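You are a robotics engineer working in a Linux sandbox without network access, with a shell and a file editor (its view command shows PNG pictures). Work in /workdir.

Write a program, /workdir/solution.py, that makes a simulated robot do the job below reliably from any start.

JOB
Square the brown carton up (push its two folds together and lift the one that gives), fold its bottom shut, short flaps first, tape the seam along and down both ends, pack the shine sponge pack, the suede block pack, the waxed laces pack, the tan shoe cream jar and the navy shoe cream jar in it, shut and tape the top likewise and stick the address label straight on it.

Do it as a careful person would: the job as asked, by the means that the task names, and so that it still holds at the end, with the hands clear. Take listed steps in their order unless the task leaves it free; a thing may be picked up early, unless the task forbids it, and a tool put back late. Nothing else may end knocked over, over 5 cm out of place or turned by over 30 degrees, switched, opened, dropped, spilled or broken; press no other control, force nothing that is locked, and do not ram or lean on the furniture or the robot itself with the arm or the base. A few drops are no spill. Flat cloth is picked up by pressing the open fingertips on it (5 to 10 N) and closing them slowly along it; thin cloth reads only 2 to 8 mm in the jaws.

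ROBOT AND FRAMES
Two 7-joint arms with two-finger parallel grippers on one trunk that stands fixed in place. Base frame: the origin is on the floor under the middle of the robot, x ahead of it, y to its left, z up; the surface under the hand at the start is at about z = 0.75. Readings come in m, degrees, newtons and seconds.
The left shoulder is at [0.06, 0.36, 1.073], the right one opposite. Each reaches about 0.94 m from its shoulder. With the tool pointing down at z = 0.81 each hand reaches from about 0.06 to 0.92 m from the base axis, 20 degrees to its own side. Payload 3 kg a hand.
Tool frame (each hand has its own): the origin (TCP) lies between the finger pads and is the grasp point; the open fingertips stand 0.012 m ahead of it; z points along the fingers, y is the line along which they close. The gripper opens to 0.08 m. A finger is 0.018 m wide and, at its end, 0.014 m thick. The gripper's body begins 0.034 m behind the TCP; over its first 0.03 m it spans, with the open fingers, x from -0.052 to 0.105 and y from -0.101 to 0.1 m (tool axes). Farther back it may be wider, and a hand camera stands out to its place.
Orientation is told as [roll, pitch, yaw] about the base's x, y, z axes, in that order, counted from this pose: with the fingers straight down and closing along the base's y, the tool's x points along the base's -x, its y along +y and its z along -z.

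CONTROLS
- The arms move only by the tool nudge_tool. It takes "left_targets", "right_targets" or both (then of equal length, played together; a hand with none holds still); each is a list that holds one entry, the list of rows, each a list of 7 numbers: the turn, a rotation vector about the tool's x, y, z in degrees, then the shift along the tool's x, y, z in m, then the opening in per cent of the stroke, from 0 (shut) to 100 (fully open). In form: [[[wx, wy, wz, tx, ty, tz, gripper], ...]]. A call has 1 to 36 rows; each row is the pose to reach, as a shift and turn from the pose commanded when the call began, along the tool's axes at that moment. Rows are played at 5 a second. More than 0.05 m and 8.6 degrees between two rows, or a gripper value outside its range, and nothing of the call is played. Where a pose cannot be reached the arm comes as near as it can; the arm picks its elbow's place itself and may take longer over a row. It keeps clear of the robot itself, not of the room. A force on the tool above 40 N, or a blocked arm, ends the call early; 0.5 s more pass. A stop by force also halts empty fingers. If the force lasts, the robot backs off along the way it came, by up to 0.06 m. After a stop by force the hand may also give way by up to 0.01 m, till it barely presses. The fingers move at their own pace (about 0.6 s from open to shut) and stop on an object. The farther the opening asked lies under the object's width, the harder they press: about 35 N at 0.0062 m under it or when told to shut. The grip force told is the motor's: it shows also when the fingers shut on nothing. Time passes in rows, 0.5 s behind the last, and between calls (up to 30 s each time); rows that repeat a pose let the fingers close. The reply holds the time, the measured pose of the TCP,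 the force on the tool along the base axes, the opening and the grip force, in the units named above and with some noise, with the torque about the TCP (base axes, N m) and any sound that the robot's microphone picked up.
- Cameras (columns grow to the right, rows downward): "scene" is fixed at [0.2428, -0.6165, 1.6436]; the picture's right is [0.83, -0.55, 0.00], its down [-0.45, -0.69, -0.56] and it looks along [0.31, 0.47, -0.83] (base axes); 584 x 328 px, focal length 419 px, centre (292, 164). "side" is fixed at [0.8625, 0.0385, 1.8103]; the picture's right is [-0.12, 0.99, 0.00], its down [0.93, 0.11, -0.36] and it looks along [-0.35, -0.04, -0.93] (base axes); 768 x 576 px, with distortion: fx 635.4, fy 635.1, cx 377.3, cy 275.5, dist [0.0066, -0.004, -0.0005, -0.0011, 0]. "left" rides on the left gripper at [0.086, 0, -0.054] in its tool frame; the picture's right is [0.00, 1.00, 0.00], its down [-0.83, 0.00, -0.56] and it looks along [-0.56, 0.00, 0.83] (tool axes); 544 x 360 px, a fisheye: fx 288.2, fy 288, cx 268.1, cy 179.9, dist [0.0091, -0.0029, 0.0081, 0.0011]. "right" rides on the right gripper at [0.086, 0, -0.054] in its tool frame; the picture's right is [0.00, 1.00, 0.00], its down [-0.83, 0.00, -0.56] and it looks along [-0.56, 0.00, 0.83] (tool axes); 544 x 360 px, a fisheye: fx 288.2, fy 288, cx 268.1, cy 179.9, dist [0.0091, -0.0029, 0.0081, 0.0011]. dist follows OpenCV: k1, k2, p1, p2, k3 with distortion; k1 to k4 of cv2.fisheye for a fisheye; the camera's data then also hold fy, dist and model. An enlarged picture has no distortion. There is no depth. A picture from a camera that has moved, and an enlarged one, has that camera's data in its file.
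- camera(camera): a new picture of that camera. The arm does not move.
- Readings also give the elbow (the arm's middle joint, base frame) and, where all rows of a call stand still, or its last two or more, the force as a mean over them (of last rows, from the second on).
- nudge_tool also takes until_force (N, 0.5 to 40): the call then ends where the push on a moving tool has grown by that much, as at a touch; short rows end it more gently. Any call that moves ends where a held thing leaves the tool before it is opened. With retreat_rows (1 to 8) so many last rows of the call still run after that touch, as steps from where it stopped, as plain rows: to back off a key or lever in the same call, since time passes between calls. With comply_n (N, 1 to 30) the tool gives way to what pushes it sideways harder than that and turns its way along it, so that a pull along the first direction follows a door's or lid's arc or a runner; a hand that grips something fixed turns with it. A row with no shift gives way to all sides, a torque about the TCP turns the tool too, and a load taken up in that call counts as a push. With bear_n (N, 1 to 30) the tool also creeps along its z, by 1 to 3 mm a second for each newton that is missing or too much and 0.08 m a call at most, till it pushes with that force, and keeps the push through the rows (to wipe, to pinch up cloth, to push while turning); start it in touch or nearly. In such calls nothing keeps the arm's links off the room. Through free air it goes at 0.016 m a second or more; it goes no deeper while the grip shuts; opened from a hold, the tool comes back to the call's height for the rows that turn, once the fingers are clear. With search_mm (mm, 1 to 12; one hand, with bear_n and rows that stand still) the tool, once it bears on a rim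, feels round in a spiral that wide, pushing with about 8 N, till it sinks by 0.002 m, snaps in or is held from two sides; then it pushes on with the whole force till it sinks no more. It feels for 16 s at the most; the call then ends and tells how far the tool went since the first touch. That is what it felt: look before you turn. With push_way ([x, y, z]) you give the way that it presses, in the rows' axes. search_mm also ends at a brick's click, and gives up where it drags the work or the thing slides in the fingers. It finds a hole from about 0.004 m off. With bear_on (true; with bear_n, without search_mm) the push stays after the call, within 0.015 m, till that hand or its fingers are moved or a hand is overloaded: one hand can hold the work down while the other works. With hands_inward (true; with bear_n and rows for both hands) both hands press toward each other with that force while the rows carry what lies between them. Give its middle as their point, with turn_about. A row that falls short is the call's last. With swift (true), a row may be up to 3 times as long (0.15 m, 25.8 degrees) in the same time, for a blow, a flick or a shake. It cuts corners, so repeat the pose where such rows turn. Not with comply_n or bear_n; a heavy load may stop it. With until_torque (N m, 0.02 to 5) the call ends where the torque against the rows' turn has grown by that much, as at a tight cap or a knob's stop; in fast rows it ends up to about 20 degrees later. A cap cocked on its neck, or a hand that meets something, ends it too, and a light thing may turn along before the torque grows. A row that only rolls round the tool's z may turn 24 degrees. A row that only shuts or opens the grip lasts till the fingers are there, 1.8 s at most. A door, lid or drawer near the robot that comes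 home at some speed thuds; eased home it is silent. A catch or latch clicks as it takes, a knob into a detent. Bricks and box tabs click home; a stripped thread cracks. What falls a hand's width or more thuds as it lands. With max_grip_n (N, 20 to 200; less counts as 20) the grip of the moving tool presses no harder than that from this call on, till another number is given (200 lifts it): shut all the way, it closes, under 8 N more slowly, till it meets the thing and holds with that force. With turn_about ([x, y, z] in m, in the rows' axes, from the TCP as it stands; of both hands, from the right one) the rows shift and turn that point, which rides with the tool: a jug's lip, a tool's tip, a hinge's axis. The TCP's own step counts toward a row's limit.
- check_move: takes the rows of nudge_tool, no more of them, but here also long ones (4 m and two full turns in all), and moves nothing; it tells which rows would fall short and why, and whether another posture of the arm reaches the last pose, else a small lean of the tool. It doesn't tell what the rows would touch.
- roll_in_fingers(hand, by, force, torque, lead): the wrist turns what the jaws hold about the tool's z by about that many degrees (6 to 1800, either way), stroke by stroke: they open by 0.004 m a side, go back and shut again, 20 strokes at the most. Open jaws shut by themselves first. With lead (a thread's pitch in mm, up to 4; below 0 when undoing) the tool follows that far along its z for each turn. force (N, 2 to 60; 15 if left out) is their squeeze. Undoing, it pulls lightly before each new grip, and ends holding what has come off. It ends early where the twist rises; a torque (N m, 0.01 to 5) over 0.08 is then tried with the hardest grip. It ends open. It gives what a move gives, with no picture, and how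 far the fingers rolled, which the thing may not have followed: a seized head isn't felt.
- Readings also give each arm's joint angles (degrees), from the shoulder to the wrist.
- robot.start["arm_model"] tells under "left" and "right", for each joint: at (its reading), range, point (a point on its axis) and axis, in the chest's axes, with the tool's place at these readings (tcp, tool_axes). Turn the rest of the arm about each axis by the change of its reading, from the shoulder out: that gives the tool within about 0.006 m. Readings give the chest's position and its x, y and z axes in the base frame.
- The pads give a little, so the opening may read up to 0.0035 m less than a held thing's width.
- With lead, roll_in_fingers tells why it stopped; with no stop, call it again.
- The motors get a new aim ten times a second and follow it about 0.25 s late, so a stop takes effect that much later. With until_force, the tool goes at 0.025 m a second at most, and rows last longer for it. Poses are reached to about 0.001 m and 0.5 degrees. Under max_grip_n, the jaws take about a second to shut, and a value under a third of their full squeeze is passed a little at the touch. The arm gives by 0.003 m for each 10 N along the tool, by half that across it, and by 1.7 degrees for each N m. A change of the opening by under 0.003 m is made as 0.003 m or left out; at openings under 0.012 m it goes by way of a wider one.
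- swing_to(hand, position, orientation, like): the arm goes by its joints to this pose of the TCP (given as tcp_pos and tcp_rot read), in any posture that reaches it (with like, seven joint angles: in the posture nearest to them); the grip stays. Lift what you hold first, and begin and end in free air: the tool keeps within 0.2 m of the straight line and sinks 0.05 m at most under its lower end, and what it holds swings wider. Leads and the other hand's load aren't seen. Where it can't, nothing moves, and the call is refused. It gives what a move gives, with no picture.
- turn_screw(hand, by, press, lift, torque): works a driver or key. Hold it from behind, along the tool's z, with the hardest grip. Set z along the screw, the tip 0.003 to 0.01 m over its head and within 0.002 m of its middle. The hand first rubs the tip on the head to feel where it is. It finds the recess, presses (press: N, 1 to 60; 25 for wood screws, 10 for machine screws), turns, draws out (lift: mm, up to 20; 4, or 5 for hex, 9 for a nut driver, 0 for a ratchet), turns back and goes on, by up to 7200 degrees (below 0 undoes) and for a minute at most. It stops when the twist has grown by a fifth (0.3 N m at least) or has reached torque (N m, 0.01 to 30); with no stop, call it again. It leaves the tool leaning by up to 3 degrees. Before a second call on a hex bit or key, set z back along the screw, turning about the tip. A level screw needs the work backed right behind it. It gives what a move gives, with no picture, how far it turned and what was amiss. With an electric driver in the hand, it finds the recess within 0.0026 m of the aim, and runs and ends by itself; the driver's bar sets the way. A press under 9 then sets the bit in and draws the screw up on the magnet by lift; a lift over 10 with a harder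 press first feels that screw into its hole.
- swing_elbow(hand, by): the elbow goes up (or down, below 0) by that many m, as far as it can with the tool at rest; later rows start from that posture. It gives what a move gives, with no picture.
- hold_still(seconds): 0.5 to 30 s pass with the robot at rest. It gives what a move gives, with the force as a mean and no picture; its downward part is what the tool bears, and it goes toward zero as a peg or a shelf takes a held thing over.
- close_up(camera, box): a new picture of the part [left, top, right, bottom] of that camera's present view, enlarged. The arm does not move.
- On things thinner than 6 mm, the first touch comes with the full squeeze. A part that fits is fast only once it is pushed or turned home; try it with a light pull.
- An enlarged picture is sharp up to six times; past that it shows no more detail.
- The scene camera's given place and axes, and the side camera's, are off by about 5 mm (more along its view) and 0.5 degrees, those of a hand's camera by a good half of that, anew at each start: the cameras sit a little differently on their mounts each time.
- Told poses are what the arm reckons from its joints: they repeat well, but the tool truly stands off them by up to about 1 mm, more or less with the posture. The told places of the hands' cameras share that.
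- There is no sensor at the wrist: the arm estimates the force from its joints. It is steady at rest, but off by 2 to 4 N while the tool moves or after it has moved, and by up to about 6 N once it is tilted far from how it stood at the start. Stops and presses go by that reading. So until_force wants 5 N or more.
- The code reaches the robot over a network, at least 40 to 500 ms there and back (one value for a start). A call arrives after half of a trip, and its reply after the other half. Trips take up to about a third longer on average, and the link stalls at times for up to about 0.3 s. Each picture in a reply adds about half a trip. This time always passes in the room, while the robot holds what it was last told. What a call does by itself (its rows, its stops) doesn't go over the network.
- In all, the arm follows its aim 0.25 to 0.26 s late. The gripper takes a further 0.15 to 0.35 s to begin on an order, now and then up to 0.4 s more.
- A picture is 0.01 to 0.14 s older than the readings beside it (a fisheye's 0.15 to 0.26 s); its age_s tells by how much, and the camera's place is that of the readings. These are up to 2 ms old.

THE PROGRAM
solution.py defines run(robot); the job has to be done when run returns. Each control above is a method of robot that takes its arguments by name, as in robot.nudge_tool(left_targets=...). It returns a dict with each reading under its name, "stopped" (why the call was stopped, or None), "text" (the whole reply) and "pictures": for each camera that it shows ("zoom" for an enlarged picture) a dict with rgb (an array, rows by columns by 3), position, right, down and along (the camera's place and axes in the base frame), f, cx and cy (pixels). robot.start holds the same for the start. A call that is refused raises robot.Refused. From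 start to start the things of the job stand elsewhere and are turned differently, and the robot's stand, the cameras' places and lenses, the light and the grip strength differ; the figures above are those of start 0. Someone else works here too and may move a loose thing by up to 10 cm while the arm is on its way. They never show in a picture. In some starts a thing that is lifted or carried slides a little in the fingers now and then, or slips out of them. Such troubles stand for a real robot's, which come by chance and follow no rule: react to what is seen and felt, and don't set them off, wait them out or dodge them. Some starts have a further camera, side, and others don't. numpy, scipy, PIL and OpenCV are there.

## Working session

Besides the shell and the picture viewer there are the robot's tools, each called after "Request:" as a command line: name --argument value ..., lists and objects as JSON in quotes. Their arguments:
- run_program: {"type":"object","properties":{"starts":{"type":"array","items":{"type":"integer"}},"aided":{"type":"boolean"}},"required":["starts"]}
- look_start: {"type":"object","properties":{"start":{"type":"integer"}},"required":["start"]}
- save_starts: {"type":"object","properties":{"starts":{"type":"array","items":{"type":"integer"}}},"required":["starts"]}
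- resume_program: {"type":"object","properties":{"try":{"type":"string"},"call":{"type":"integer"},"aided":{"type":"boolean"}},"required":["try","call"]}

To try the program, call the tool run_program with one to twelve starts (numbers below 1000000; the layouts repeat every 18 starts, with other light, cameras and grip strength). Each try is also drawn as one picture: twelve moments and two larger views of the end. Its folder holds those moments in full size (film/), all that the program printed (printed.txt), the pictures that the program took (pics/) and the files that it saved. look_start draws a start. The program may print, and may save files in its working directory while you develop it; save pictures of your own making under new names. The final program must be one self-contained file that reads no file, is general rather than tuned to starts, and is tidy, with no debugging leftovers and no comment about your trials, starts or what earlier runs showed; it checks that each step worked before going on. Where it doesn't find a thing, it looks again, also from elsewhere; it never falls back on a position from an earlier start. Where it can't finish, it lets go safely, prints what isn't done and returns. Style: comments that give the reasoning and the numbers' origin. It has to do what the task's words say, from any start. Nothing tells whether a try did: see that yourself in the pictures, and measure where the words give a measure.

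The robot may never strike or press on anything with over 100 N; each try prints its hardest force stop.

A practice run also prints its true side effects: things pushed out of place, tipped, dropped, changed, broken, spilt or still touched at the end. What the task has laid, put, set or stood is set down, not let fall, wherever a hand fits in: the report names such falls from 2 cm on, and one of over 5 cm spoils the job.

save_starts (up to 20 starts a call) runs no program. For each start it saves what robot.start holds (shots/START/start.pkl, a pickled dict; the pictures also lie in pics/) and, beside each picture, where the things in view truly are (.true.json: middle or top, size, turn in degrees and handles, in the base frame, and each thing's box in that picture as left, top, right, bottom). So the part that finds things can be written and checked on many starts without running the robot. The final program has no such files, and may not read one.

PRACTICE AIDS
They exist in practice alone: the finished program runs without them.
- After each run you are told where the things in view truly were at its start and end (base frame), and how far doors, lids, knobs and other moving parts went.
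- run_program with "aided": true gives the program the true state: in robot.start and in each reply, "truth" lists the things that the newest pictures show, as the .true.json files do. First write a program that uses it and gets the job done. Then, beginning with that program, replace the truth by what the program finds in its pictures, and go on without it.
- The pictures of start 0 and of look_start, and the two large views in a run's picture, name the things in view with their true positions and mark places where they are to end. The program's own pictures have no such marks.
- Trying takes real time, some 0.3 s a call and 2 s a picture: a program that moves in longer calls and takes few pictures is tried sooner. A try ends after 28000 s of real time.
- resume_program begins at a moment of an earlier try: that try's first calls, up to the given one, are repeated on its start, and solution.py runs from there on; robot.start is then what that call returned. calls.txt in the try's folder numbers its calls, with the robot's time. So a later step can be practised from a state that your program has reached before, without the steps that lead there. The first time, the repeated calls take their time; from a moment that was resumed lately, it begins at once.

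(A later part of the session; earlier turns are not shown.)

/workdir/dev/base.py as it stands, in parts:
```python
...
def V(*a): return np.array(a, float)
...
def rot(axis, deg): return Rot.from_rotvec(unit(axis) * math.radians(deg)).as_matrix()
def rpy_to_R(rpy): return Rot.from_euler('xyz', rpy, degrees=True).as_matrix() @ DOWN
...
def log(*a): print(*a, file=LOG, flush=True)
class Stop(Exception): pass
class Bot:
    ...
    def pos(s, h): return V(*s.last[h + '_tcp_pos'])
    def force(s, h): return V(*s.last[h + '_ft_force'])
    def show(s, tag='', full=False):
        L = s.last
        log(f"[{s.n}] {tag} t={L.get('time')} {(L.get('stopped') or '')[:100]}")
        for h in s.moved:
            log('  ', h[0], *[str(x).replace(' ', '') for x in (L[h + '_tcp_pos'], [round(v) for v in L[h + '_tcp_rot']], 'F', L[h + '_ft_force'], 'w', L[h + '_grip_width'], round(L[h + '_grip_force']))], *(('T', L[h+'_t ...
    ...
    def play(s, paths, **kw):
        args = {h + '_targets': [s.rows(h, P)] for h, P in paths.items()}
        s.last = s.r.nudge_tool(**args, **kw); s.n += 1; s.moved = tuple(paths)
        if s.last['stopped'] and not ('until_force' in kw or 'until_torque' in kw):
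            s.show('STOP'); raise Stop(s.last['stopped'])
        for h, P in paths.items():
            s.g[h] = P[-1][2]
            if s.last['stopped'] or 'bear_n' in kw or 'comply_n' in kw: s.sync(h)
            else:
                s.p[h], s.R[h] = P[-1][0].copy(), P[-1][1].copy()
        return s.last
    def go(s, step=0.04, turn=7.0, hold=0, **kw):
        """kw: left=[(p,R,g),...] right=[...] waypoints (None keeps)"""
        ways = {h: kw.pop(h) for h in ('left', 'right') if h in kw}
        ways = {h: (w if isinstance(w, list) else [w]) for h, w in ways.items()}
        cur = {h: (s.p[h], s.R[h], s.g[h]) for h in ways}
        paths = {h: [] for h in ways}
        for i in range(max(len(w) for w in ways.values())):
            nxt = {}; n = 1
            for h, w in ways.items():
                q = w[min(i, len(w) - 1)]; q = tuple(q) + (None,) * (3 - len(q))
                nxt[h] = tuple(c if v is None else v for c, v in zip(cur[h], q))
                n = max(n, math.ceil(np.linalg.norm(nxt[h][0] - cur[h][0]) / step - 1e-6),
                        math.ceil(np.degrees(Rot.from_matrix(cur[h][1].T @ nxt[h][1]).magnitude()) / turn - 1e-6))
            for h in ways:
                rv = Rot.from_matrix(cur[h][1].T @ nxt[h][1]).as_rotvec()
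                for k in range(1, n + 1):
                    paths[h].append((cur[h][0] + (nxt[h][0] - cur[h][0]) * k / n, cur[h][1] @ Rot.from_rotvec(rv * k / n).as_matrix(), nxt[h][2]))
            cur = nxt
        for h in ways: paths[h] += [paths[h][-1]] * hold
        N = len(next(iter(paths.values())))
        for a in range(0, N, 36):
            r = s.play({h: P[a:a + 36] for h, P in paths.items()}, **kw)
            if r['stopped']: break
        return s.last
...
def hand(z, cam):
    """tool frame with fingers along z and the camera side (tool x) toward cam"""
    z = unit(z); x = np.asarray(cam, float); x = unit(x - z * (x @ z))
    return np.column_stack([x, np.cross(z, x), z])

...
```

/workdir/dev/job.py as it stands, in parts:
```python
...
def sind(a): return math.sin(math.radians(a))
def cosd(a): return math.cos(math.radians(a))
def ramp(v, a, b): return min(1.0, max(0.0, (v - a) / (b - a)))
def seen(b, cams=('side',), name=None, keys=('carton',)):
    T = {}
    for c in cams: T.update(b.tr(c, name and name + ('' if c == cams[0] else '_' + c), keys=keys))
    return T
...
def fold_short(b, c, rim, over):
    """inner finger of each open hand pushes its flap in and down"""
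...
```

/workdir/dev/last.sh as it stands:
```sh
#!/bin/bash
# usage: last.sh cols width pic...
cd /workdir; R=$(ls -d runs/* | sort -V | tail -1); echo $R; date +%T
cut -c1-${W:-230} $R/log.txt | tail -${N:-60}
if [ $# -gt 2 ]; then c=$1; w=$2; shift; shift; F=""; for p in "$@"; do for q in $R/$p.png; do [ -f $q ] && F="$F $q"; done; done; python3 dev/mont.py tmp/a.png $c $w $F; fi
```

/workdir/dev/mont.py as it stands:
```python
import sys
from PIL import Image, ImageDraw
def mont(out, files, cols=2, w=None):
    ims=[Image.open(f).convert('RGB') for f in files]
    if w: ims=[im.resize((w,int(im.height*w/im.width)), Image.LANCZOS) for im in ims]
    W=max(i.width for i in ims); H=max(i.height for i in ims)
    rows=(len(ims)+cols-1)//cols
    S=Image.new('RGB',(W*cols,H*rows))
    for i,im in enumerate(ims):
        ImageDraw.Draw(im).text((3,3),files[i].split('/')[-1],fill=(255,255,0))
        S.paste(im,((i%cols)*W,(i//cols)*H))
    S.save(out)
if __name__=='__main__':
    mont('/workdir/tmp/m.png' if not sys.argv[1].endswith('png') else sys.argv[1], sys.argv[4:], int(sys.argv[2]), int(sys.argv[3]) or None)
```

Request:
resume_program --try "runs/019_start0" --call 34 --aided true

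```text
start 0: the program ran to its end; ended at 122 s after 11 calls; force stops 0; side effects: none; picture: runs/020_start0/film.png
truly, at the start (base frame, m): brown carton middle [0.531, 0.048, 0.752], turned -90.0 degrees; shine sponge pack middle [0.551, 0.28, 0.777], turned -97.0 degrees; brown carton inside top [0.487, 0.048, 0.838], turned -90.0 degrees; suede block pack middle [0.553, 0.385, 0.772], turned -1.0 degrees; waxed laces pack middle [0.443, 0.245, 0.77], turned -4.0 degrees; tan shoe cream jar middle [0.434, 0.404, 0.779], turned -94.0 degrees; navy shoe cream jar middle [0.428, 0.324, 0.779], turned -94.0 degrees; address label middle [0.522, -0.466, 0.834], turned -86.0 degrees; order board middle [0.496, 0.324, 0.754], turned -94.0 degrees; brown carton back wall middle [0.532, -0.122, 0.762], turned to 178.0 degrees (shut 90.0, open 0.0); brown carton back top flap middle [0.626, -0.121, 0.762], turned to 0.0 degrees (shut 90.0, open 0.0); brown carton back bottom flap middle [0.438, -0.122, 0.762], turned to 0.0 degrees (shut 90.0, open 0.0); red tape gun middle [0.585, -0.304, 0.788], turned 4.0 degrees; brown carton front top flap middle [0.625, 0.049, 0.752], turned to 0.0 degrees (shut 90.0, open 0.0); brown carton left bottom flap middle [0.441, 0.083, 0.759], turned to 0.0 degrees (shut 90.0, open 0.0); brown carton left wall middle [0.531, 0.083, 0.759], turned to 2.0 degrees (shut 90.0, open 0.0)
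truly, at the end (base frame, m): brown carton middle [0.483, -0.021, 0.886], turned -89.0 degrees; shine sponge pack middle [0.608, 0.288, 0.777], turned -53.0 degrees; brown carton inside top [0.57, -0.02, 0.931], turned -89.0 degrees; suede block pack middle [0.553, 0.385, 0.772], turned -1.0 degrees; waxed laces pack middle [0.443, 0.245, 0.77], turned -4.0 degrees; tan shoe cream jar middle [0.434, 0.404, 0.779], turned -94.0 degrees; navy shoe cream jar middle [0.428, 0.324, 0.779], turned -94.0 degrees; address label middle [0.522, -0.466, 0.834], turned -86.0 degrees; brown carton left bottom flap middle [0.569, 0.101, 0.976], turned to -0.2 degrees (shut 90.0, open 0.0); brown carton right bottom flap middle [0.571, -0.143, 0.976], turned to -0.1 degrees (shut 90.0, open 0.0); brown carton front bottom flap middle [0.483, -0.021, 0.98], turned to 0.1 degrees (shut 90.0, open 0.0); brown carton back bottom flap middle [0.657, -0.02, 0.98], turned to 0.2 degrees (shut 90.0, open 0.0); brown carton left wall middle [0.569, 0.101, 0.886], turned to 89.7 degrees (shut 90.0, open 0.0); brown carton right wall middle [0.571, -0.143, 0.886], turned to 89.7 degrees (shut 90.0, open 0.0); brown carton back wall middle [0.657, -0.02, 0.886], turned to 90.3 degrees (shut 90.0, open 0.0); brown carton left top flap middle [0.569, 0.102, 0.797], turned to -1.2 degrees (shut 90.0, open 0.0)
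truly, parts that move: brown carton back wall turns from 90 (shut) to 0 (open) degrees: 178 at the start, 45 to 178 on the way, 90.3 at the end; brown carton back top flap turns from 90 (shut) to 0 (open) degrees: 0 at the start, 0 to 0.8 on the way, 0.8 at the end; brown carton back bottom flap turns from 90 (shut) to 0 (open) degrees: 0 at the start, -3.2 to 1.5 on the way, 0.2 at the end; brown carton front top flap turns from 90 (shut) to 0 (open) degrees: 0 at the start, 0 to 0 on the way, 0 at the end; brown carton left bottom flap turns from 90 (shut) to 0 (open) degrees: 0 at the start, -0.2 to 1.5 on the way, -0.2 at the end; brown carton left wall turns from 90 (shut) to 0 (open) degrees: 2 at the start, 2 to 135 on the way, 89.7 at the end; brown carton left top flap turns from 90 (shut) to 0 (open) degrees: 0 at the start, -1.2 to 0 on the way, -1.2 at the end; brown carton right wall turns from 90 (shut) to 0 (open) degrees: 45.5 at the start, 45.3 to 135 on the way, 89.7 at the end
```

```bash
cd /workdir; W=260 dev/last.sh 3 520 bent sq2 sq2_scene abort_side abort_scene
```

```text
runs/020_start0
07:50:35
[1] over t=96.9 
   l [0.5666,0.071,1.0939] [0,0,-33] F [-0.8,1.3,1.5] w 0.04 0 T [-0.04, 0.04, 0.04] q [-30, 11, 64, 108, -11, 67, 5]
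   r [0.565,-0.1716,1.0957] [0,0,-33] F [1.5,-1.0,1.7] w 0.0402 0 T [0.02, 0.18, 0.0] q [-2, -3, 23, 118, 1, 64, 52]
[3] pinch t=100.7 
   l [0.5665,0.0711,0.995] [0,0,-33] F [-0.4,3.1,2.8] w 0.0032 35 T [-0.23, 0.0, 0.02] q [-26, 20, 59, 116, -21, 56, 11]
   r [0.5656,-0.1718,0.9948] [0,0,-33] F [1.2,-0.7,-0.1] w 0.0032 35 T [-0.11, 0.09, -0.08] q [-2, 4, 22, 126, -2, 51, 55]
[4] bent t=107.0 
   l [0.5652,0.0985,0.9963] [0,0,58] F [-5.3,-4.4,0.6] w 0.006 35 T [0.25, 0.32, -0.7] q [-17, 12, 46, 119, -11, 53, 93]
   r [0.5736,-0.1412,0.9979] [-1,0,59] F [7.3,4.4,-1.3] w 0.0064 35 T [-0.1, 0.02, -0.75] q [-4, 7, 27, 122, -5, 52, -32]
[5] truth: C@[0.51, -0.084, 0.889] yaw-88.0 tilt90; left bot=1.3; right bot=1.1; back bot=0.2; front bot=0.1; left wall=135.0; right wall=135.0; back wall=45.0; left top=-1.2
[6] back t=111.1 
   l [0.5695,0.1015,0.9952] [0,0,0] F [-0.8,1.3,0.5] w 0.0032 35 T [-0.09, 0.18, 0.07] q [-25, 14, 54, 119, -15, 53, 37]
   r [0.5703,-0.1423,0.9951] [0,0,0] F [0.9,0.2,2.1] w 0.0032 35 T [0.12, 0.22, -0.13] q [0, 7, 23, 122, -4, 51, 25]
[8] truth: C@[0.483, -0.021, 0.886] yaw-89.0 tilt90; left bot=-0.2; right bot=-0.1; front bot=0.1; back bot=0.2; left wall=89.7; right wall=89.7; back wall=90.3; left top=-1.2
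[9] truth: C@[0.483, -0.021, 0.886] yaw-89.0 tilt90; left bot=-0.2; right bot=-0.1; front bot=0.1; back bot=0.2; left wall=89.7; right wall=89.7; back wall=90.3; left top=-1.2
[10] truth: C@[0.483, -0.021, 0.886] yaw-89.0 tilt90; left bot=-0.2; right bot=-0.1; front bot=0.1; back bot=0.2; left wall=89.7; right wall=89.7; back wall=90.3; left top=-1.2
```

View /workdir/tmp/a.png

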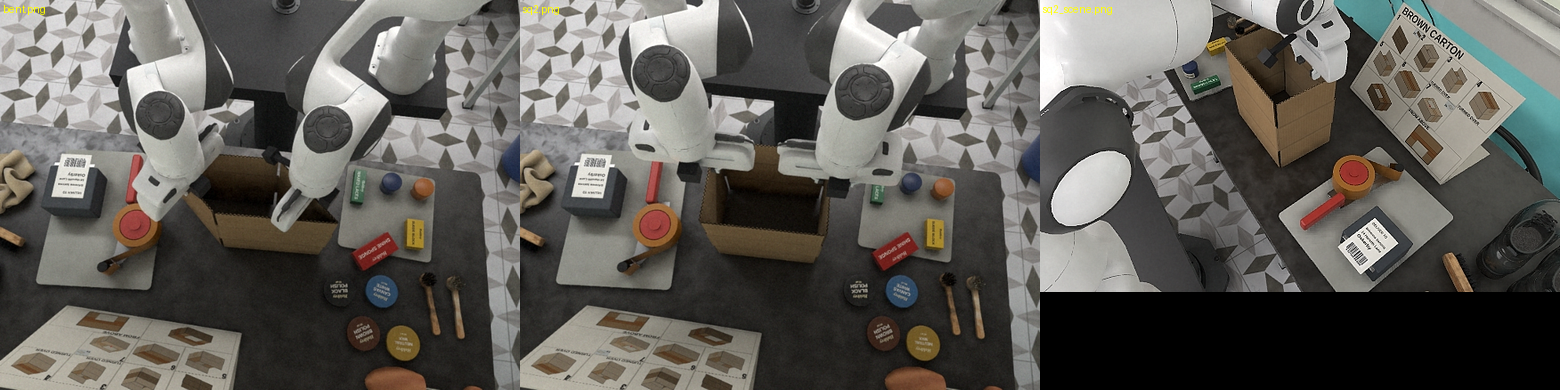

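```bash
cd /workdir; cat > dev/e16.py <<'E'
def main(robot, b):
    fold_short(b, V(0.57, -0.0205, 0), 0.934, 45)
    robot.hold_still(seconds=5)
    seen(b, ('side',))
E
cat dev/base.py dev/job.py dev/e16.py > solution.py;  tail -5 runs/020_start0/calls.txt
```

```text
41 113.9 s nudge_tool
42 114.3 s camera
43 120.5 s hold_still
44 120.8 s camera
45 121.5 s camera
```

Request:
resume_program --try "runs/020_start0" --call 41 --aided true

```text
start 0: the program ran to its end; ended at 141 s after 14 calls; force stops 0; side effects: none; picture: runs/021_start0/film.png
truly, at the start (base frame, m): brown carton middle [0.531, 0.048, 0.752], turned -90.0 degrees; shine sponge pack middle [0.551, 0.28, 0.777], turned -97.0 degrees; brown carton inside top [0.487, 0.048, 0.838], turned -90.0 degrees; suede block pack middle [0.553, 0.385, 0.772], turned -1.0 degrees; waxed laces pack middle [0.443, 0.245, 0.77], turned -4.0 degrees; tan shoe cream jar middle [0.434, 0.404, 0.779], turned -94.0 degrees; navy shoe cream jar middle [0.428, 0.324, 0.779], turned -94.0 degrees; address label middle [0.522, -0.466, 0.834], turned -86.0 degrees; order board middle [0.496, 0.324, 0.754], turned -94.0 degrees; brown carton back wall middle [0.532, -0.122, 0.762], turned to 178.0 degrees (shut 90.0, open 0.0); brown carton back top flap middle [0.626, -0.121, 0.762], turned to 0.0 degrees (shut 90.0, open 0.0); brown carton back bottom flap middle [0.438, -0.122, 0.762], turned to 0.0 degrees (shut 90.0, open 0.0); red tape gun middle [0.585, -0.304, 0.788], turned 4.0 degrees; brown carton front top flap middle [0.625, 0.049, 0.752], turned to 0.0 degrees (shut 90.0, open 0.0); brown carton left bottom flap middle [0.441, 0.083, 0.759], turned to 0.0 degrees (shut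 90.0, open 0.0); brown carton left wall middle [0.531, 0.083, 0.759], turned to 2.0 degrees (shut 90.0, open 0.0)
truly, at the end (base frame, m): brown carton middle [0.483, -0.021, 0.886], turned -89.0 degrees; shine sponge pack middle [0.608, 0.288, 0.777], turned -53.0 degrees; brown carton inside top [0.57, -0.02, 0.931], turned -89.0 degrees; suede block pack middle [0.553, 0.385, 0.772], turned -1.0 degrees; waxed laces pack middle [0.443, 0.245, 0.77], turned -4.0 degrees; tan shoe cream jar middle [0.434, 0.404, 0.779], turned -94.0 degrees; navy shoe cream jar middle [0.428, 0.324, 0.779], turned -94.0 degrees; address label middle [0.522, -0.466, 0.834], turned -86.0 degrees; brown carton left bottom flap middle [0.568, 0.06, 0.946], turned to 73.0 degrees (shut 90.0, open 0.0); brown carton right bottom flap middle [0.571, -0.101, 0.946], turned to 73.0 degrees (shut 90.0, open 0.0); brown carton left wall middle [0.568, 0.101, 0.886], turned to 89.4 degrees (shut 90.0, open 0.0); brown carton right wall middle [0.571, -0.143, 0.886], turned to 89.4 degrees (shut 90.0, open 0.0); brown carton back bottom flap middle [0.656, -0.02, 0.98], turned to 0.2 degrees (shut 90.0, open 0.0); brown carton front bottom flap middle [0.483, -0.021, 0.98], turned to 0.1 degrees (shut 90.0, open 0.0); brown carton back wall middle [0.657, -0.02, 0.886], turned to 90.6 degrees (shut 90.0, open 0.0); red tape gun middle [0.585, -0.304, 0.788], turned 4.0 degrees
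truly, parts that move: brown carton back wall turns from 90 (shut) to 0 (open) degrees: 178 at the start, 45 to 178 on the way, 90.6 at the end; brown carton back top flap turns from 90 (shut) to 0 (open) degrees: 0 at the start, 0 to 0.8 on the way, 0.8 at the end; brown carton back bottom flap turns from 90 (shut) to 0 (open) degrees: 0 at the start, 0 to 0.2 on the way, 0.2 at the end; brown carton front top flap turns from 90 (shut) to 0 (open) degrees: 0 at the start, 0 to 0 on the way, 0 at the end; brown carton left bottom flap turns from 90 (shut) to 0 (open) degrees: 0 at the start, -0.2 to 133.5 on the way, 73 at the end; brown carton left wall turns from 90 (shut) to 0 (open) degrees: 2 at the start, 2 to 135 on the way, 89.4 at the end; brown carton right bottom flap turns from 90 (shut) to 0 (open) degrees: -0 at the start, -0.1 to 133.8 on the way, 73 at the end; brown carton front bottom flap turns from 90 (shut) to 0 (open) degrees: 0.1 at the start, 0.1 to 0.1 on the way, 0.1 at the end
```

```bash
cd /workdir; W=260 dev/last.sh 3 520 fold folded folded_scene abort_side abort_scene
```

```text
runs/021_start0
07:52:32
[3] fold t=121.1 
   l [0.5807,0.1322,0.9753] [0,0,0] F [0.3,9.2,4.9] w 0.0792 0
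   r [0.5811,-0.1734,0.975] [0,0,0] F [-0.6,-7.0,7.1] w 0.0792 0
[4] truth: C@[0.484, -0.021, 0.886] yaw-89.0 tilt90; right bot=38.4; left bot=39.7; left wall=89.6; right wall=89.6; back bot=0.2; front bot=0.1; left top=-1.2; right top=-0.1
[5] fold t=124.9 
   l [0.5804,0.118,0.9478] [0,0,0] F [2.0,2.5,7.1] w 0.08 0
   r [0.5807,-0.1587,0.9484] [0,0,0] F [-1.4,-0.7,6.2] w 0.08 0
[6] truth: C@[0.483, -0.021, 0.886] yaw-89.0 tilt90; right bot=86.2; left bot=88.8; left wall=89.5; right wall=89.5; left top=-1.2; right top=-0.1; back bot=0.2; back wall=90.5
[7] fold t=128.2 
   l [0.5802,0.1168,0.9241] [0,0,0] F [1.6,-0.3,8.1] w 0.08 0
   r [0.5815,-0.1585,0.9242] [0,0,0] F [1.8,-0.1,7.1] w 0.08 0
[8] truth: C@[0.484, -0.021, 0.886] yaw-89.0 tilt90; left wall=89.5; right wall=89.5; left bot=133.5; right bot=133.8; left top=-1.2; right top=-0.1; back wall=90.5; back bot=0.2
[11] truth: C@[0.483, -0.021, 0.886] yaw-89.0 tilt90; left bot=73.0; right bot=73.0; left wall=89.4; right wall=89.4; back bot=0.2; front bot=0.1; back wall=90.6
[12] truth: C@[0.483, -0.021, 0.886] yaw-89.0 tilt90; left bot=73.0; right bot=73.0; left wall=89.4; right wall=89.4; back bot=0.2; front bot=0.1; back wall=90.6
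[13] truth: C@[0.483, -0.021, 0.886] yaw-89.0 tilt90; left bot=73.0; right bot=73.0; left wall=89.4; right wall=89.4; back bot=0.2; front bot=0.1; back wall=90.6
```

View /workdir/tmp/a.png

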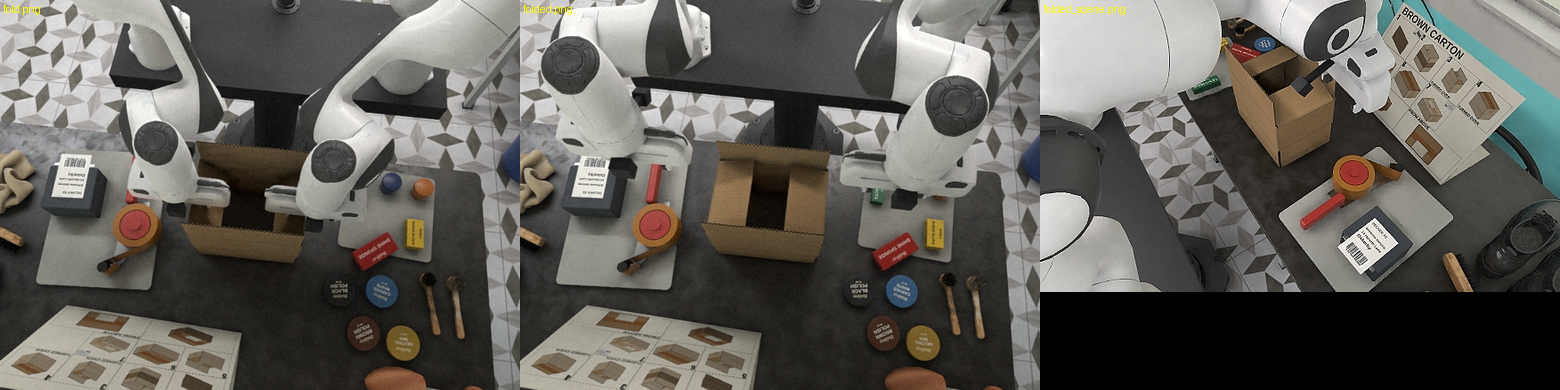

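```bash
cd /workdir; cat >> dev/job.py <<'E'

def fold_long(b, c, rim, upto=90, lean=20):
    def pose(s, phi, r):
        R = rot(Y, s * lean) @ hand(-Z, s * X)
        along = V(-s * sind(phi), 0, cosd(phi)); n = V(s * cosd(phi), 0, sind(phi))
        tip = V(c[0] + s * 0.087, c[1] - s * 0.035, rim) + along * r + n * 0.002
        corner = min((R @ V(k * 0.009, 0, 0.012) for k in (-1, 1)), key=lambda v: v @ n)
        inner = R @ V(-0.009, 0, 0.012)
        return (tip - inner + n * ((inner - corner) @ n), R)
    def both(phis, **kw):
        b.go(left=[pose(-1, p, 0.06 - 0.014 * ramp(p, 30, 80)) for p in phis], right=[pose(1, p, 0.06 - 0.014 * ramp(p, 30, 80)) for p in phis], **kw)
    L, R = pose(-1, -15, 0.06), pose(1, -15, 0.06)
    b.go(left=(L[0] + Z * 0.09, L[1], 100), right=(R[0] + Z * 0.09, R[1], 100)); b.show('over', True)
    both([-15], step=0.02)
    for lo, hi in ((-15, 20), (20, 45), (45, 70), (70, upto)):
        both(np.linspace(lo, hi, 8)[1:], hold=2); b.show('long', hi == upto)
        seen(b, ('side',), f'long{hi}')
    b.go(left=(b.p['left'] + V(-0.03, 0, 0.1),), right=(b.p['right'] + V(0.03, 0, 0.1),), step=0.008)
    seen(b, ('side', 'scene'), 'longoff')
E
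cat > dev/e17.py <<'E'
def main(robot, b):
    fold_long(b, V(0.57, -0.0205, 0), 0.9365)
E
cat dev/base.py dev/job.py dev/e17.py > solution.py;  tail -5 runs/021_start0/calls.txt
```

```text
51 132.9 s nudge_tool
52 133.3 s camera
53 134.0 s camera
54 140.1 s hold_still
55 140.4 s camera
```

Request:
resume_program --try "runs/021_start0" --call 51 --aided true

```text
start 0: the program ran to its end; ended at 146 s after 7 calls; force stops 1, the hardest at 44 N; side effects: carton front bottom is still touched; picture: runs/022_start0/film.png
truly, at the start (base frame, m): brown carton middle [0.531, 0.048, 0.752], turned -90.0 degrees; shine sponge pack middle [0.551, 0.28, 0.777], turned -97.0 degrees; brown carton inside top [0.487, 0.048, 0.838], turned -90.0 degrees; suede block pack middle [0.553, 0.385, 0.772], turned -1.0 degrees; waxed laces pack middle [0.443, 0.245, 0.77], turned -4.0 degrees; tan shoe cream jar middle [0.434, 0.404, 0.779], turned -94.0 degrees; navy shoe cream jar middle [0.428, 0.324, 0.779], turned -94.0 degrees; address label middle [0.522, -0.466, 0.834], turned -86.0 degrees; order board middle [0.496, 0.324, 0.754], turned -94.0 degrees; brown carton back wall middle [0.532, -0.122, 0.762], turned to 178.0 degrees (shut 90.0, open 0.0); brown carton back top flap middle [0.626, -0.121, 0.762], turned to 0.0 degrees (shut 90.0, open 0.0); brown carton back bottom flap middle [0.438, -0.122, 0.762], turned to 0.0 degrees (shut 90.0, open 0.0); red tape gun middle [0.585, -0.304, 0.788], turned 4.0 degrees; brown carton front top flap middle [0.625, 0.049, 0.752], turned to 0.0 degrees (shut 90.0, open 0.0); brown carton left bottom flap middle [0.441, 0.083, 0.759], turned to 0.0 degrees (shut 90.0, open 0.0); brown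 carton left wall middle [0.531, 0.083, 0.759], turned to 2.0 degrees (shut 90.0, open 0.0)
truly, at the end (base frame, m): brown carton middle [0.525, -0.027, 0.886], turned -90.0 degrees; shine sponge pack middle [0.608, 0.288, 0.777], turned -53.0 degrees; brown carton inside top [0.612, -0.028, 0.931], turned -90.0 degrees; suede block pack middle [0.553, 0.385, 0.772], turned -1.0 degrees; waxed laces pack middle [0.443, 0.245, 0.77], turned -4.0 degrees; tan shoe cream jar middle [0.434, 0.404, 0.779], turned -94.0 degrees; navy shoe cream jar middle [0.428, 0.324, 0.779], turned -94.0 degrees; address label middle [0.522, -0.466, 0.834], turned -86.0 degrees; brown carton right bottom flap middle [0.612, -0.109, 0.946], turned to 73.0 degrees (shut 90.0, open 0.0); brown carton front bottom flap middle [0.527, -0.027, 0.98], turned to 2.5 degrees (shut 90.0, open 0.0); brown carton left bottom flap middle [0.612, 0.052, 0.946], turned to 72.9 degrees (shut 90.0, open 0.0); brown carton right wall middle [0.612, -0.15, 0.886], turned to 89.5 degrees (shut 90.0, open 0.0); brown carton back bottom flap middle [0.699, -0.029, 0.98], turned to 0.2 degrees (shut 90.0, open 0.0); brown carton left wall middle [0.613, 0.094, 0.886], turned to 89.5 degrees (shut 90.0, open 0.0); brown carton back wall middle [0.699, -0.029, 0.886], turned to 90.5 degrees (shut 90.0, open 0.0); brown carton right top flap middle [0.611, -0.149, 0.796], turned to 1.4 degrees (shut 90.0, open 0.0)
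truly, parts that move: brown carton back wall turns from 90 (shut) to 0 (open) degrees: 178 at the start, 90.1 to 178 on the way, 90.5 at the end; brown carton back top flap turns from 90 (shut) to 0 (open) degrees: 0 at the start, 0 to 0 on the way, 0 at the end; brown carton back bottom flap turns from 90 (shut) to 0 (open) degrees: 0 at the start, 0 to 0.2 on the way, 0.2 at the end; brown carton front top flap turns from 90 (shut) to 0 (open) degrees: 0 at the start, 0 to 0 on the way, 0 at the end; brown carton left bottom flap turns from 90 (shut) to 0 (open) degrees: 0 at the start, -0.2 to 133.5 on the way, 72.9 at the end; brown carton left wall turns from 90 (shut) to 0 (open) degrees: 2 at the start, 2 to 89.9 on the way, 89.5 at the end; brown carton right bottom flap turns from 90 (shut) to 0 (open) degrees: -0.1 at the start, -0.1 to 133.8 on the way, 73 at the end; brown carton front bottom flap turns from 90 (shut) to 0 (open) degrees: 0.1 at the start, 0.1 to 8.1 on the way, 2.5 at the end
ABORT stopped in row 4 (left hand): the force on the tool passed its limit at 44 N (the readings are from after the stop); the commanded pose is now the measured one
```

```bash
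cd /workdir; W=260 dev/last.sh 3 520 long45 long90 longoff longoff_scene abort_side abort_scene
```

```text
runs/022_start0
07:55:23
[1] over t=137.9 
   l [0.4913,0.073,1.0961] [0,-14,0] F [-0.8,2.1,0.0] w 0.08 0 T [-0.16, 0.18, 0.1] q [-26, -22, 58, 131, 15, 51, 23]
   r [0.6527,-0.1161,1.0963] [-9,-15,-120] F [2.1,-0.2,-0.1] w 0.08 0 T [-0.07, 0.18, -0.06] q [66, 56, -81, 68, 46, 110, 119]
[3] long t=142.2 
   l [0.5239,0.0725,1.031] [-2,-14,0] F [-4.4,8.0,29.2] w 0.0788 0
   r [0.6274,-0.1374,1.028] [-9,-15,-120] F [2.2,-2.9,0.0] w 0.08 0
[4] truth: C@[0.509, -0.021, 0.883] yaw-89.0 tilt90; right bot=73.1; front bot=8.1; left bot=73.0; back bot=0.2; right wall=89.9; left wall=89.9; back wall=90.1; right top=-0.1
[5] STOP t=144.5 stopped in row 4 (left hand): the force on the tool passed its limit at 44 N (the readings are from 
   l [0.5326,0.0669,1.0336] [-4,-14,0] F [-0.5,2.3,12.4] w 0.08 0
   r [0.6231,-0.1439,1.0243] [-9,-15,-120] F [0.9,-1.0,0.6] w 0.08 0
ABORT stopped in row 4 (left hand): the force on the tool passed its limit at 44 N (the readings are from after the stop); the commanded pose is now the measured one
[6] truth: C@[0.525, -0.027, 0.886] yaw-90.0 tilt90; right bot=73.0; front bot=2.5; left bot=72.9; right wall=89.5; back bot=0.2; left wall=89.5; back wall=90.5; right top=1.4
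[7] truth: C@[0.525, -0.027, 0.886] yaw-90.0 tilt90; right bot=73.0; front bot=2.5; left bot=72.9; right wall=89.5; back bot=0.2; left wall=89.5; back wall=90.5; right top=1.4
```

View /workdir/tmp/a.png

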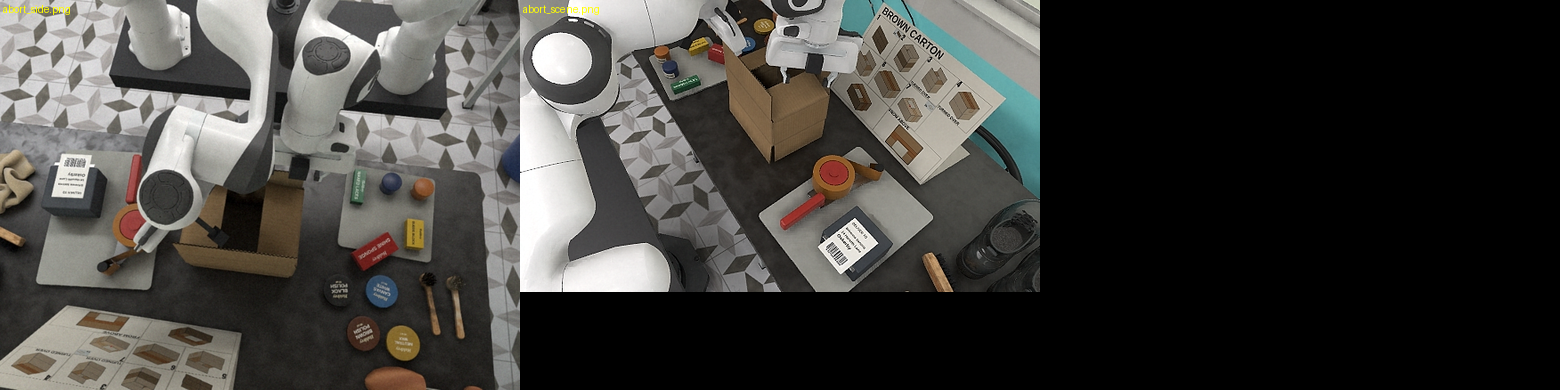

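```bash
cd /workdir; python3 - <<'E'
s=open('dev/base.py').read()
s=s.replace("""                s.p[h], s.R[h] = P[-1][0].copy(), P[-1][1].copy()
        return s.last
""","""                s.p[h], s.R[h] = P[-1][0].copy(), P[-1][1].copy()
                dp = np.linalg.norm(s.pos(h) - s.p[h]); da = np.degrees(Rot.from_matrix(rpy_to_R(s.last[h + '_tcp_rot']).T @ s.R[h]).magnitude())
                if dp > 0.005 + 0.0004 * np.linalg.norm(s.force(h)) or da > 5:
                    s.show(f'SHORT {h} {dp:.3f} {da:.0f}', True); log(s.last['text'][:400].replace('\\n', ' | ')); raise Stop('short')
        return s.last
""")
s=s.replace("""            for h in ways:
                rv = Rot.from_matrix(cur[h][1].T @ nxt[h][1]).as_rotvec()
                for k in range(1, n + 1):
                    paths[h].append((cur[h][0] + (nxt[h][0] - cur[h][0]) * k / n, cur[h][1] @ Rot.from_rotvec(rv * k / n).as_matrix(), nxt[h][2]))
""","""            split = {}
            for h in ways:
                M = cur[h][1].T @ nxt[h][1]
                ax = np.cross(Z, M[:, 2]); ang = math.atan2(np.linalg.norm(ax), M[2, 2])
                sw = ax / (np.linalg.norm(ax) + 1e-12) * ang
                Tw = Rot.from_rotvec(-sw).as_matrix() @ M
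                tw = math.degrees(math.atan2(Tw[1, 0], Tw[0, 0]))
                if abs(tw) > 60: tw = min((tw, tw - math.copysign(360, tw)), key=lambda t: abs(q7[h] + t + 45))
                q7[h] += tw; split[h] = (sw, tw)
                n = max(n, math.ceil(math.hypot(math.degrees(ang), tw) / turn - 1e-6))
            for h in ways:
                sw, tw = split[h]
                for k in range(1, n + 1):
                    paths[h].append((cur[h][0] + (nxt[h][0] - cur[h][0]) * k / n, cur[h][1] @ Rot.from_rotvec(sw * k / n).as_matrix() @ rot(Z, tw * k / n), nxt[h][2]))
""")
s=s.replace("        paths = {h: [] for h in ways}\n","        paths = {h: [] for h in ways}; q7 = {h: s.last[h + '_joint angles'][6] for h in ways}\n")
open('dev/base.py','w').write(s)
s=open('dev/job.py').read()
s=s.replace("""    b.go(left=(L[0] + Z * 0.09, L[1], 100), right=(R[0] + Z * 0.09, R[1], 100)); b.show('over', True)""","""    b.go(left=(L[0] + V(0, 0.16, 0.09), L[1], 100), right=(R[0] + V(0, -0.16, 0.09), R[1], 100)); b.show('apart', True)
    b.go(left=(L[0] + Z * 0.09, L[1], 100), right=(R[0] + Z * 0.09, R[1], 100)); b.show('over', True)""")
open('dev/job.py','w').write(s)
E
cat dev/base.py dev/job.py dev/e17.py > solution.py
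```

```text
(no output)
```

Request:
resume_program --try "runs/021_start0" --call 51 --aided true

```text
start 0: the program ran to its end; ended at 149 s after 8 calls; force stops 1, the hardest at 50 N; side effects: carton back bottom is still touched; carton front bottom is still touched; picture: runs/023_start0/film.png
truly, at the start (base frame, m): brown carton middle [0.531, 0.048, 0.752], turned -90.0 degrees; shine sponge pack middle [0.551, 0.28, 0.777], turned -97.0 degrees; brown carton inside top [0.487, 0.048, 0.838], turned -90.0 degrees; suede block pack middle [0.553, 0.385, 0.772], turned -1.0 degrees; waxed laces pack middle [0.443, 0.245, 0.77], turned -4.0 degrees; tan shoe cream jar middle [0.434, 0.404, 0.779], turned -94.0 degrees; navy shoe cream jar middle [0.428, 0.324, 0.779], turned -94.0 degrees; address label middle [0.522, -0.466, 0.834], turned -86.0 degrees; order board middle [0.496, 0.324, 0.754], turned -94.0 degrees; brown carton back wall middle [0.532, -0.122, 0.762], turned to 178.0 degrees (shut 90.0, open 0.0); brown carton back top flap middle [0.626, -0.121, 0.762], turned to 0.0 degrees (shut 90.0, open 0.0); brown carton back bottom flap middle [0.438, -0.122, 0.762], turned to 0.0 degrees (shut 90.0, open 0.0); red tape gun middle [0.585, -0.304, 0.788], turned 4.0 degrees; brown carton front top flap middle [0.625, 0.049, 0.752], turned to 0.0 degrees (shut 90.0, open 0.0); brown carton left bottom flap middle [0.441, 0.083, 0.759], turned to 0.0 degrees (shut 90.0, open 0.0); brown carton left wall middle [0.531, 0.083, 0.759], turned to 2.0 degrees (shut 90.0, open 0.0)
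truly, at the end (base frame, m): brown carton middle [0.486, -0.021, 0.886], turned -93.0 degrees; shine sponge pack middle [0.608, 0.288, 0.777], turned -53.0 degrees; brown carton inside top [0.573, -0.025, 0.931], turned -93.0 degrees; suede block pack middle [0.553, 0.385, 0.772], turned -1.0 degrees; waxed laces pack middle [0.443, 0.245, 0.77], turned -4.0 degrees; tan shoe cream jar middle [0.434, 0.404, 0.779], turned -94.0 degrees; navy shoe cream jar middle [0.428, 0.324, 0.779], turned -94.0 degrees; address label middle [0.522, -0.466, 0.834], turned -86.0 degrees; brown carton front bottom flap middle [0.492, -0.022, 0.98], turned to 7.8 degrees (shut 90.0, open 0.0); brown carton back bottom flap middle [0.653, -0.029, 0.98], turned to 7.9 degrees (shut 90.0, open 0.0); brown carton right bottom flap middle [0.569, -0.106, 0.946], turned to 73.1 degrees (shut 90.0, open 0.0); brown carton left bottom flap middle [0.576, 0.055, 0.946], turned to 73.0 degrees (shut 90.0, open 0.0); brown carton back wall middle [0.659, -0.029, 0.886], turned to 90.1 degrees (shut 90.0, open 0.0); brown carton right wall middle [0.567, -0.147, 0.886], turned to 89.9 degrees (shut 90.0, open 0.0); brown carton left wall middle [0.578, 0.096, 0.886], turned to 89.9 degrees (shut 90.0, open 0.0); brown carton front top flap middle [0.487, -0.021, 0.793], turned to 1.3 degrees (shut 90.0, open 0.0)
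truly, parts that move: brown carton back wall turns from 90 (shut) to 0 (open) degrees: 178 at the start, 90 to 178 on the way, 90.1 at the end; brown carton back top flap turns from 90 (shut) to 0 (open) degrees: 0 at the start, 0 to 1 on the way, 1 at the end; brown carton back bottom flap turns from 90 (shut) to 0 (open) degrees: 0 at the start, 0 to 8.5 on the way, 7.9 at the end; brown carton front top flap turns from 90 (shut) to 0 (open) degrees: 0 at the start, 0 to 1.5 on the way, 1.3 at the end; brown carton left bottom flap turns from 90 (shut) to 0 (open) degrees: 0 at the start, 0 to 73.2 on the way, 73 at the end; brown carton left wall turns from 90 (shut) to 0 (open) degrees: 2 at the start, 2 to 90 on the way, 89.9 at the end; brown carton right bottom flap turns from 90 (shut) to 0 (open) degrees: 73 at the start, 73 to 73.2 on the way, 73.1 at the end; brown carton right wall turns from 90 (shut) to 0 (open) degrees: 89.4 at the start, 89.4 to 90 on the way, 89.9 at the end
ABORT stopped in row 3 (left hand): the force on the tool passed its limit at 50 N (the readings are from after the stop); the commanded pose is now the measured one
```

```bash
cd /workdir; W=360 dev/last.sh 3 520 long45 long90 longoff longoff_scene abort_side abort_scene
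```

```text
runs/023_start0
07:56:50
[1] apart t=139.0 
   l [0.4521,0.1741,1.0917] [0,-20,0] F [0.6,2.4,1.0] w 0.08 0 T [-0.32, 0.29, -0.1] q [-19, -41, 45, 149, 29, 46, 5]
   r [0.6864,-0.2153,1.0916] [0,-20,180] F [0.9,0.3,1.1] w 0.08 0 T [-0.04, 0.02, 0.05] q [-9, 35, 32, 67, -11, 101, -160]
[2] over t=141.1 
   l [0.453,0.0139,1.0924] [0,-20,0] F [0.0,1.0,1.9] w 0.08 0 T [-0.15, 0.19, 0.07] q [-28, -33, 68, 132, 24, 47, 25]
   r [0.6873,-0.0558,1.0908] [0,-20,180] F [2.8,-1.6,-0.1] w 0.08 0 T [0.21, 0.21, -0.23] q [14, 57, 30, 29, -15, 115, -149]
[4] long t=145.6 
   l [0.481,0.012,1.0029] [0,-19,-2] F [-28.0,7.6,10.9] w 0.0796 0
   r [0.662,-0.0617,1.0037] [0,-19,178] F [30.5,-3.2,0.8] w 0.08 0
[5] truth: C@[0.485, -0.021, 0.886] yaw-92.0 tilt90; front bot=8.5; back bot=8.5; right bot=73.2; left bot=73.2; back wall=90.1; right wall=89.9; left wall=89.9; front top=1.5
[6] STOP t=147.6 stopped in row 3 (left hand): the force on the tool passed its limit at 50 N (the readings are from 
   l [0.4815,0.0107,1.0026] [0,-19,-3] F [-4.8,1.7,3.4] w 0.08 0
   r [0.6633,-0.0647,1.0037] [0,-18,177] F [4.2,-1.9,1.3] w 0.08 0
ABORT stopped in row 3 (left hand): the force on the tool passed its limit at 50 N (the readings are from after the stop); the commanded pose is now the measured one
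[7] truth: C@[0.486, -0.021, 0.886] yaw-93.0 tilt90; front bot=7.8; back bot=7.9; right bot=73.1; left bot=73.0; back wall=90.1; right wall=89.9; left wall=89.9; front top=1.3
[8] truth: C@[0.486, -0.021, 0.886] yaw-93.0 tilt90; front bot=7.8; back bot=7.9; right bot=73.1; left bot=73.0; back wall=90.1; right wall=89.9; left wall=89.9; front top=1.3
```

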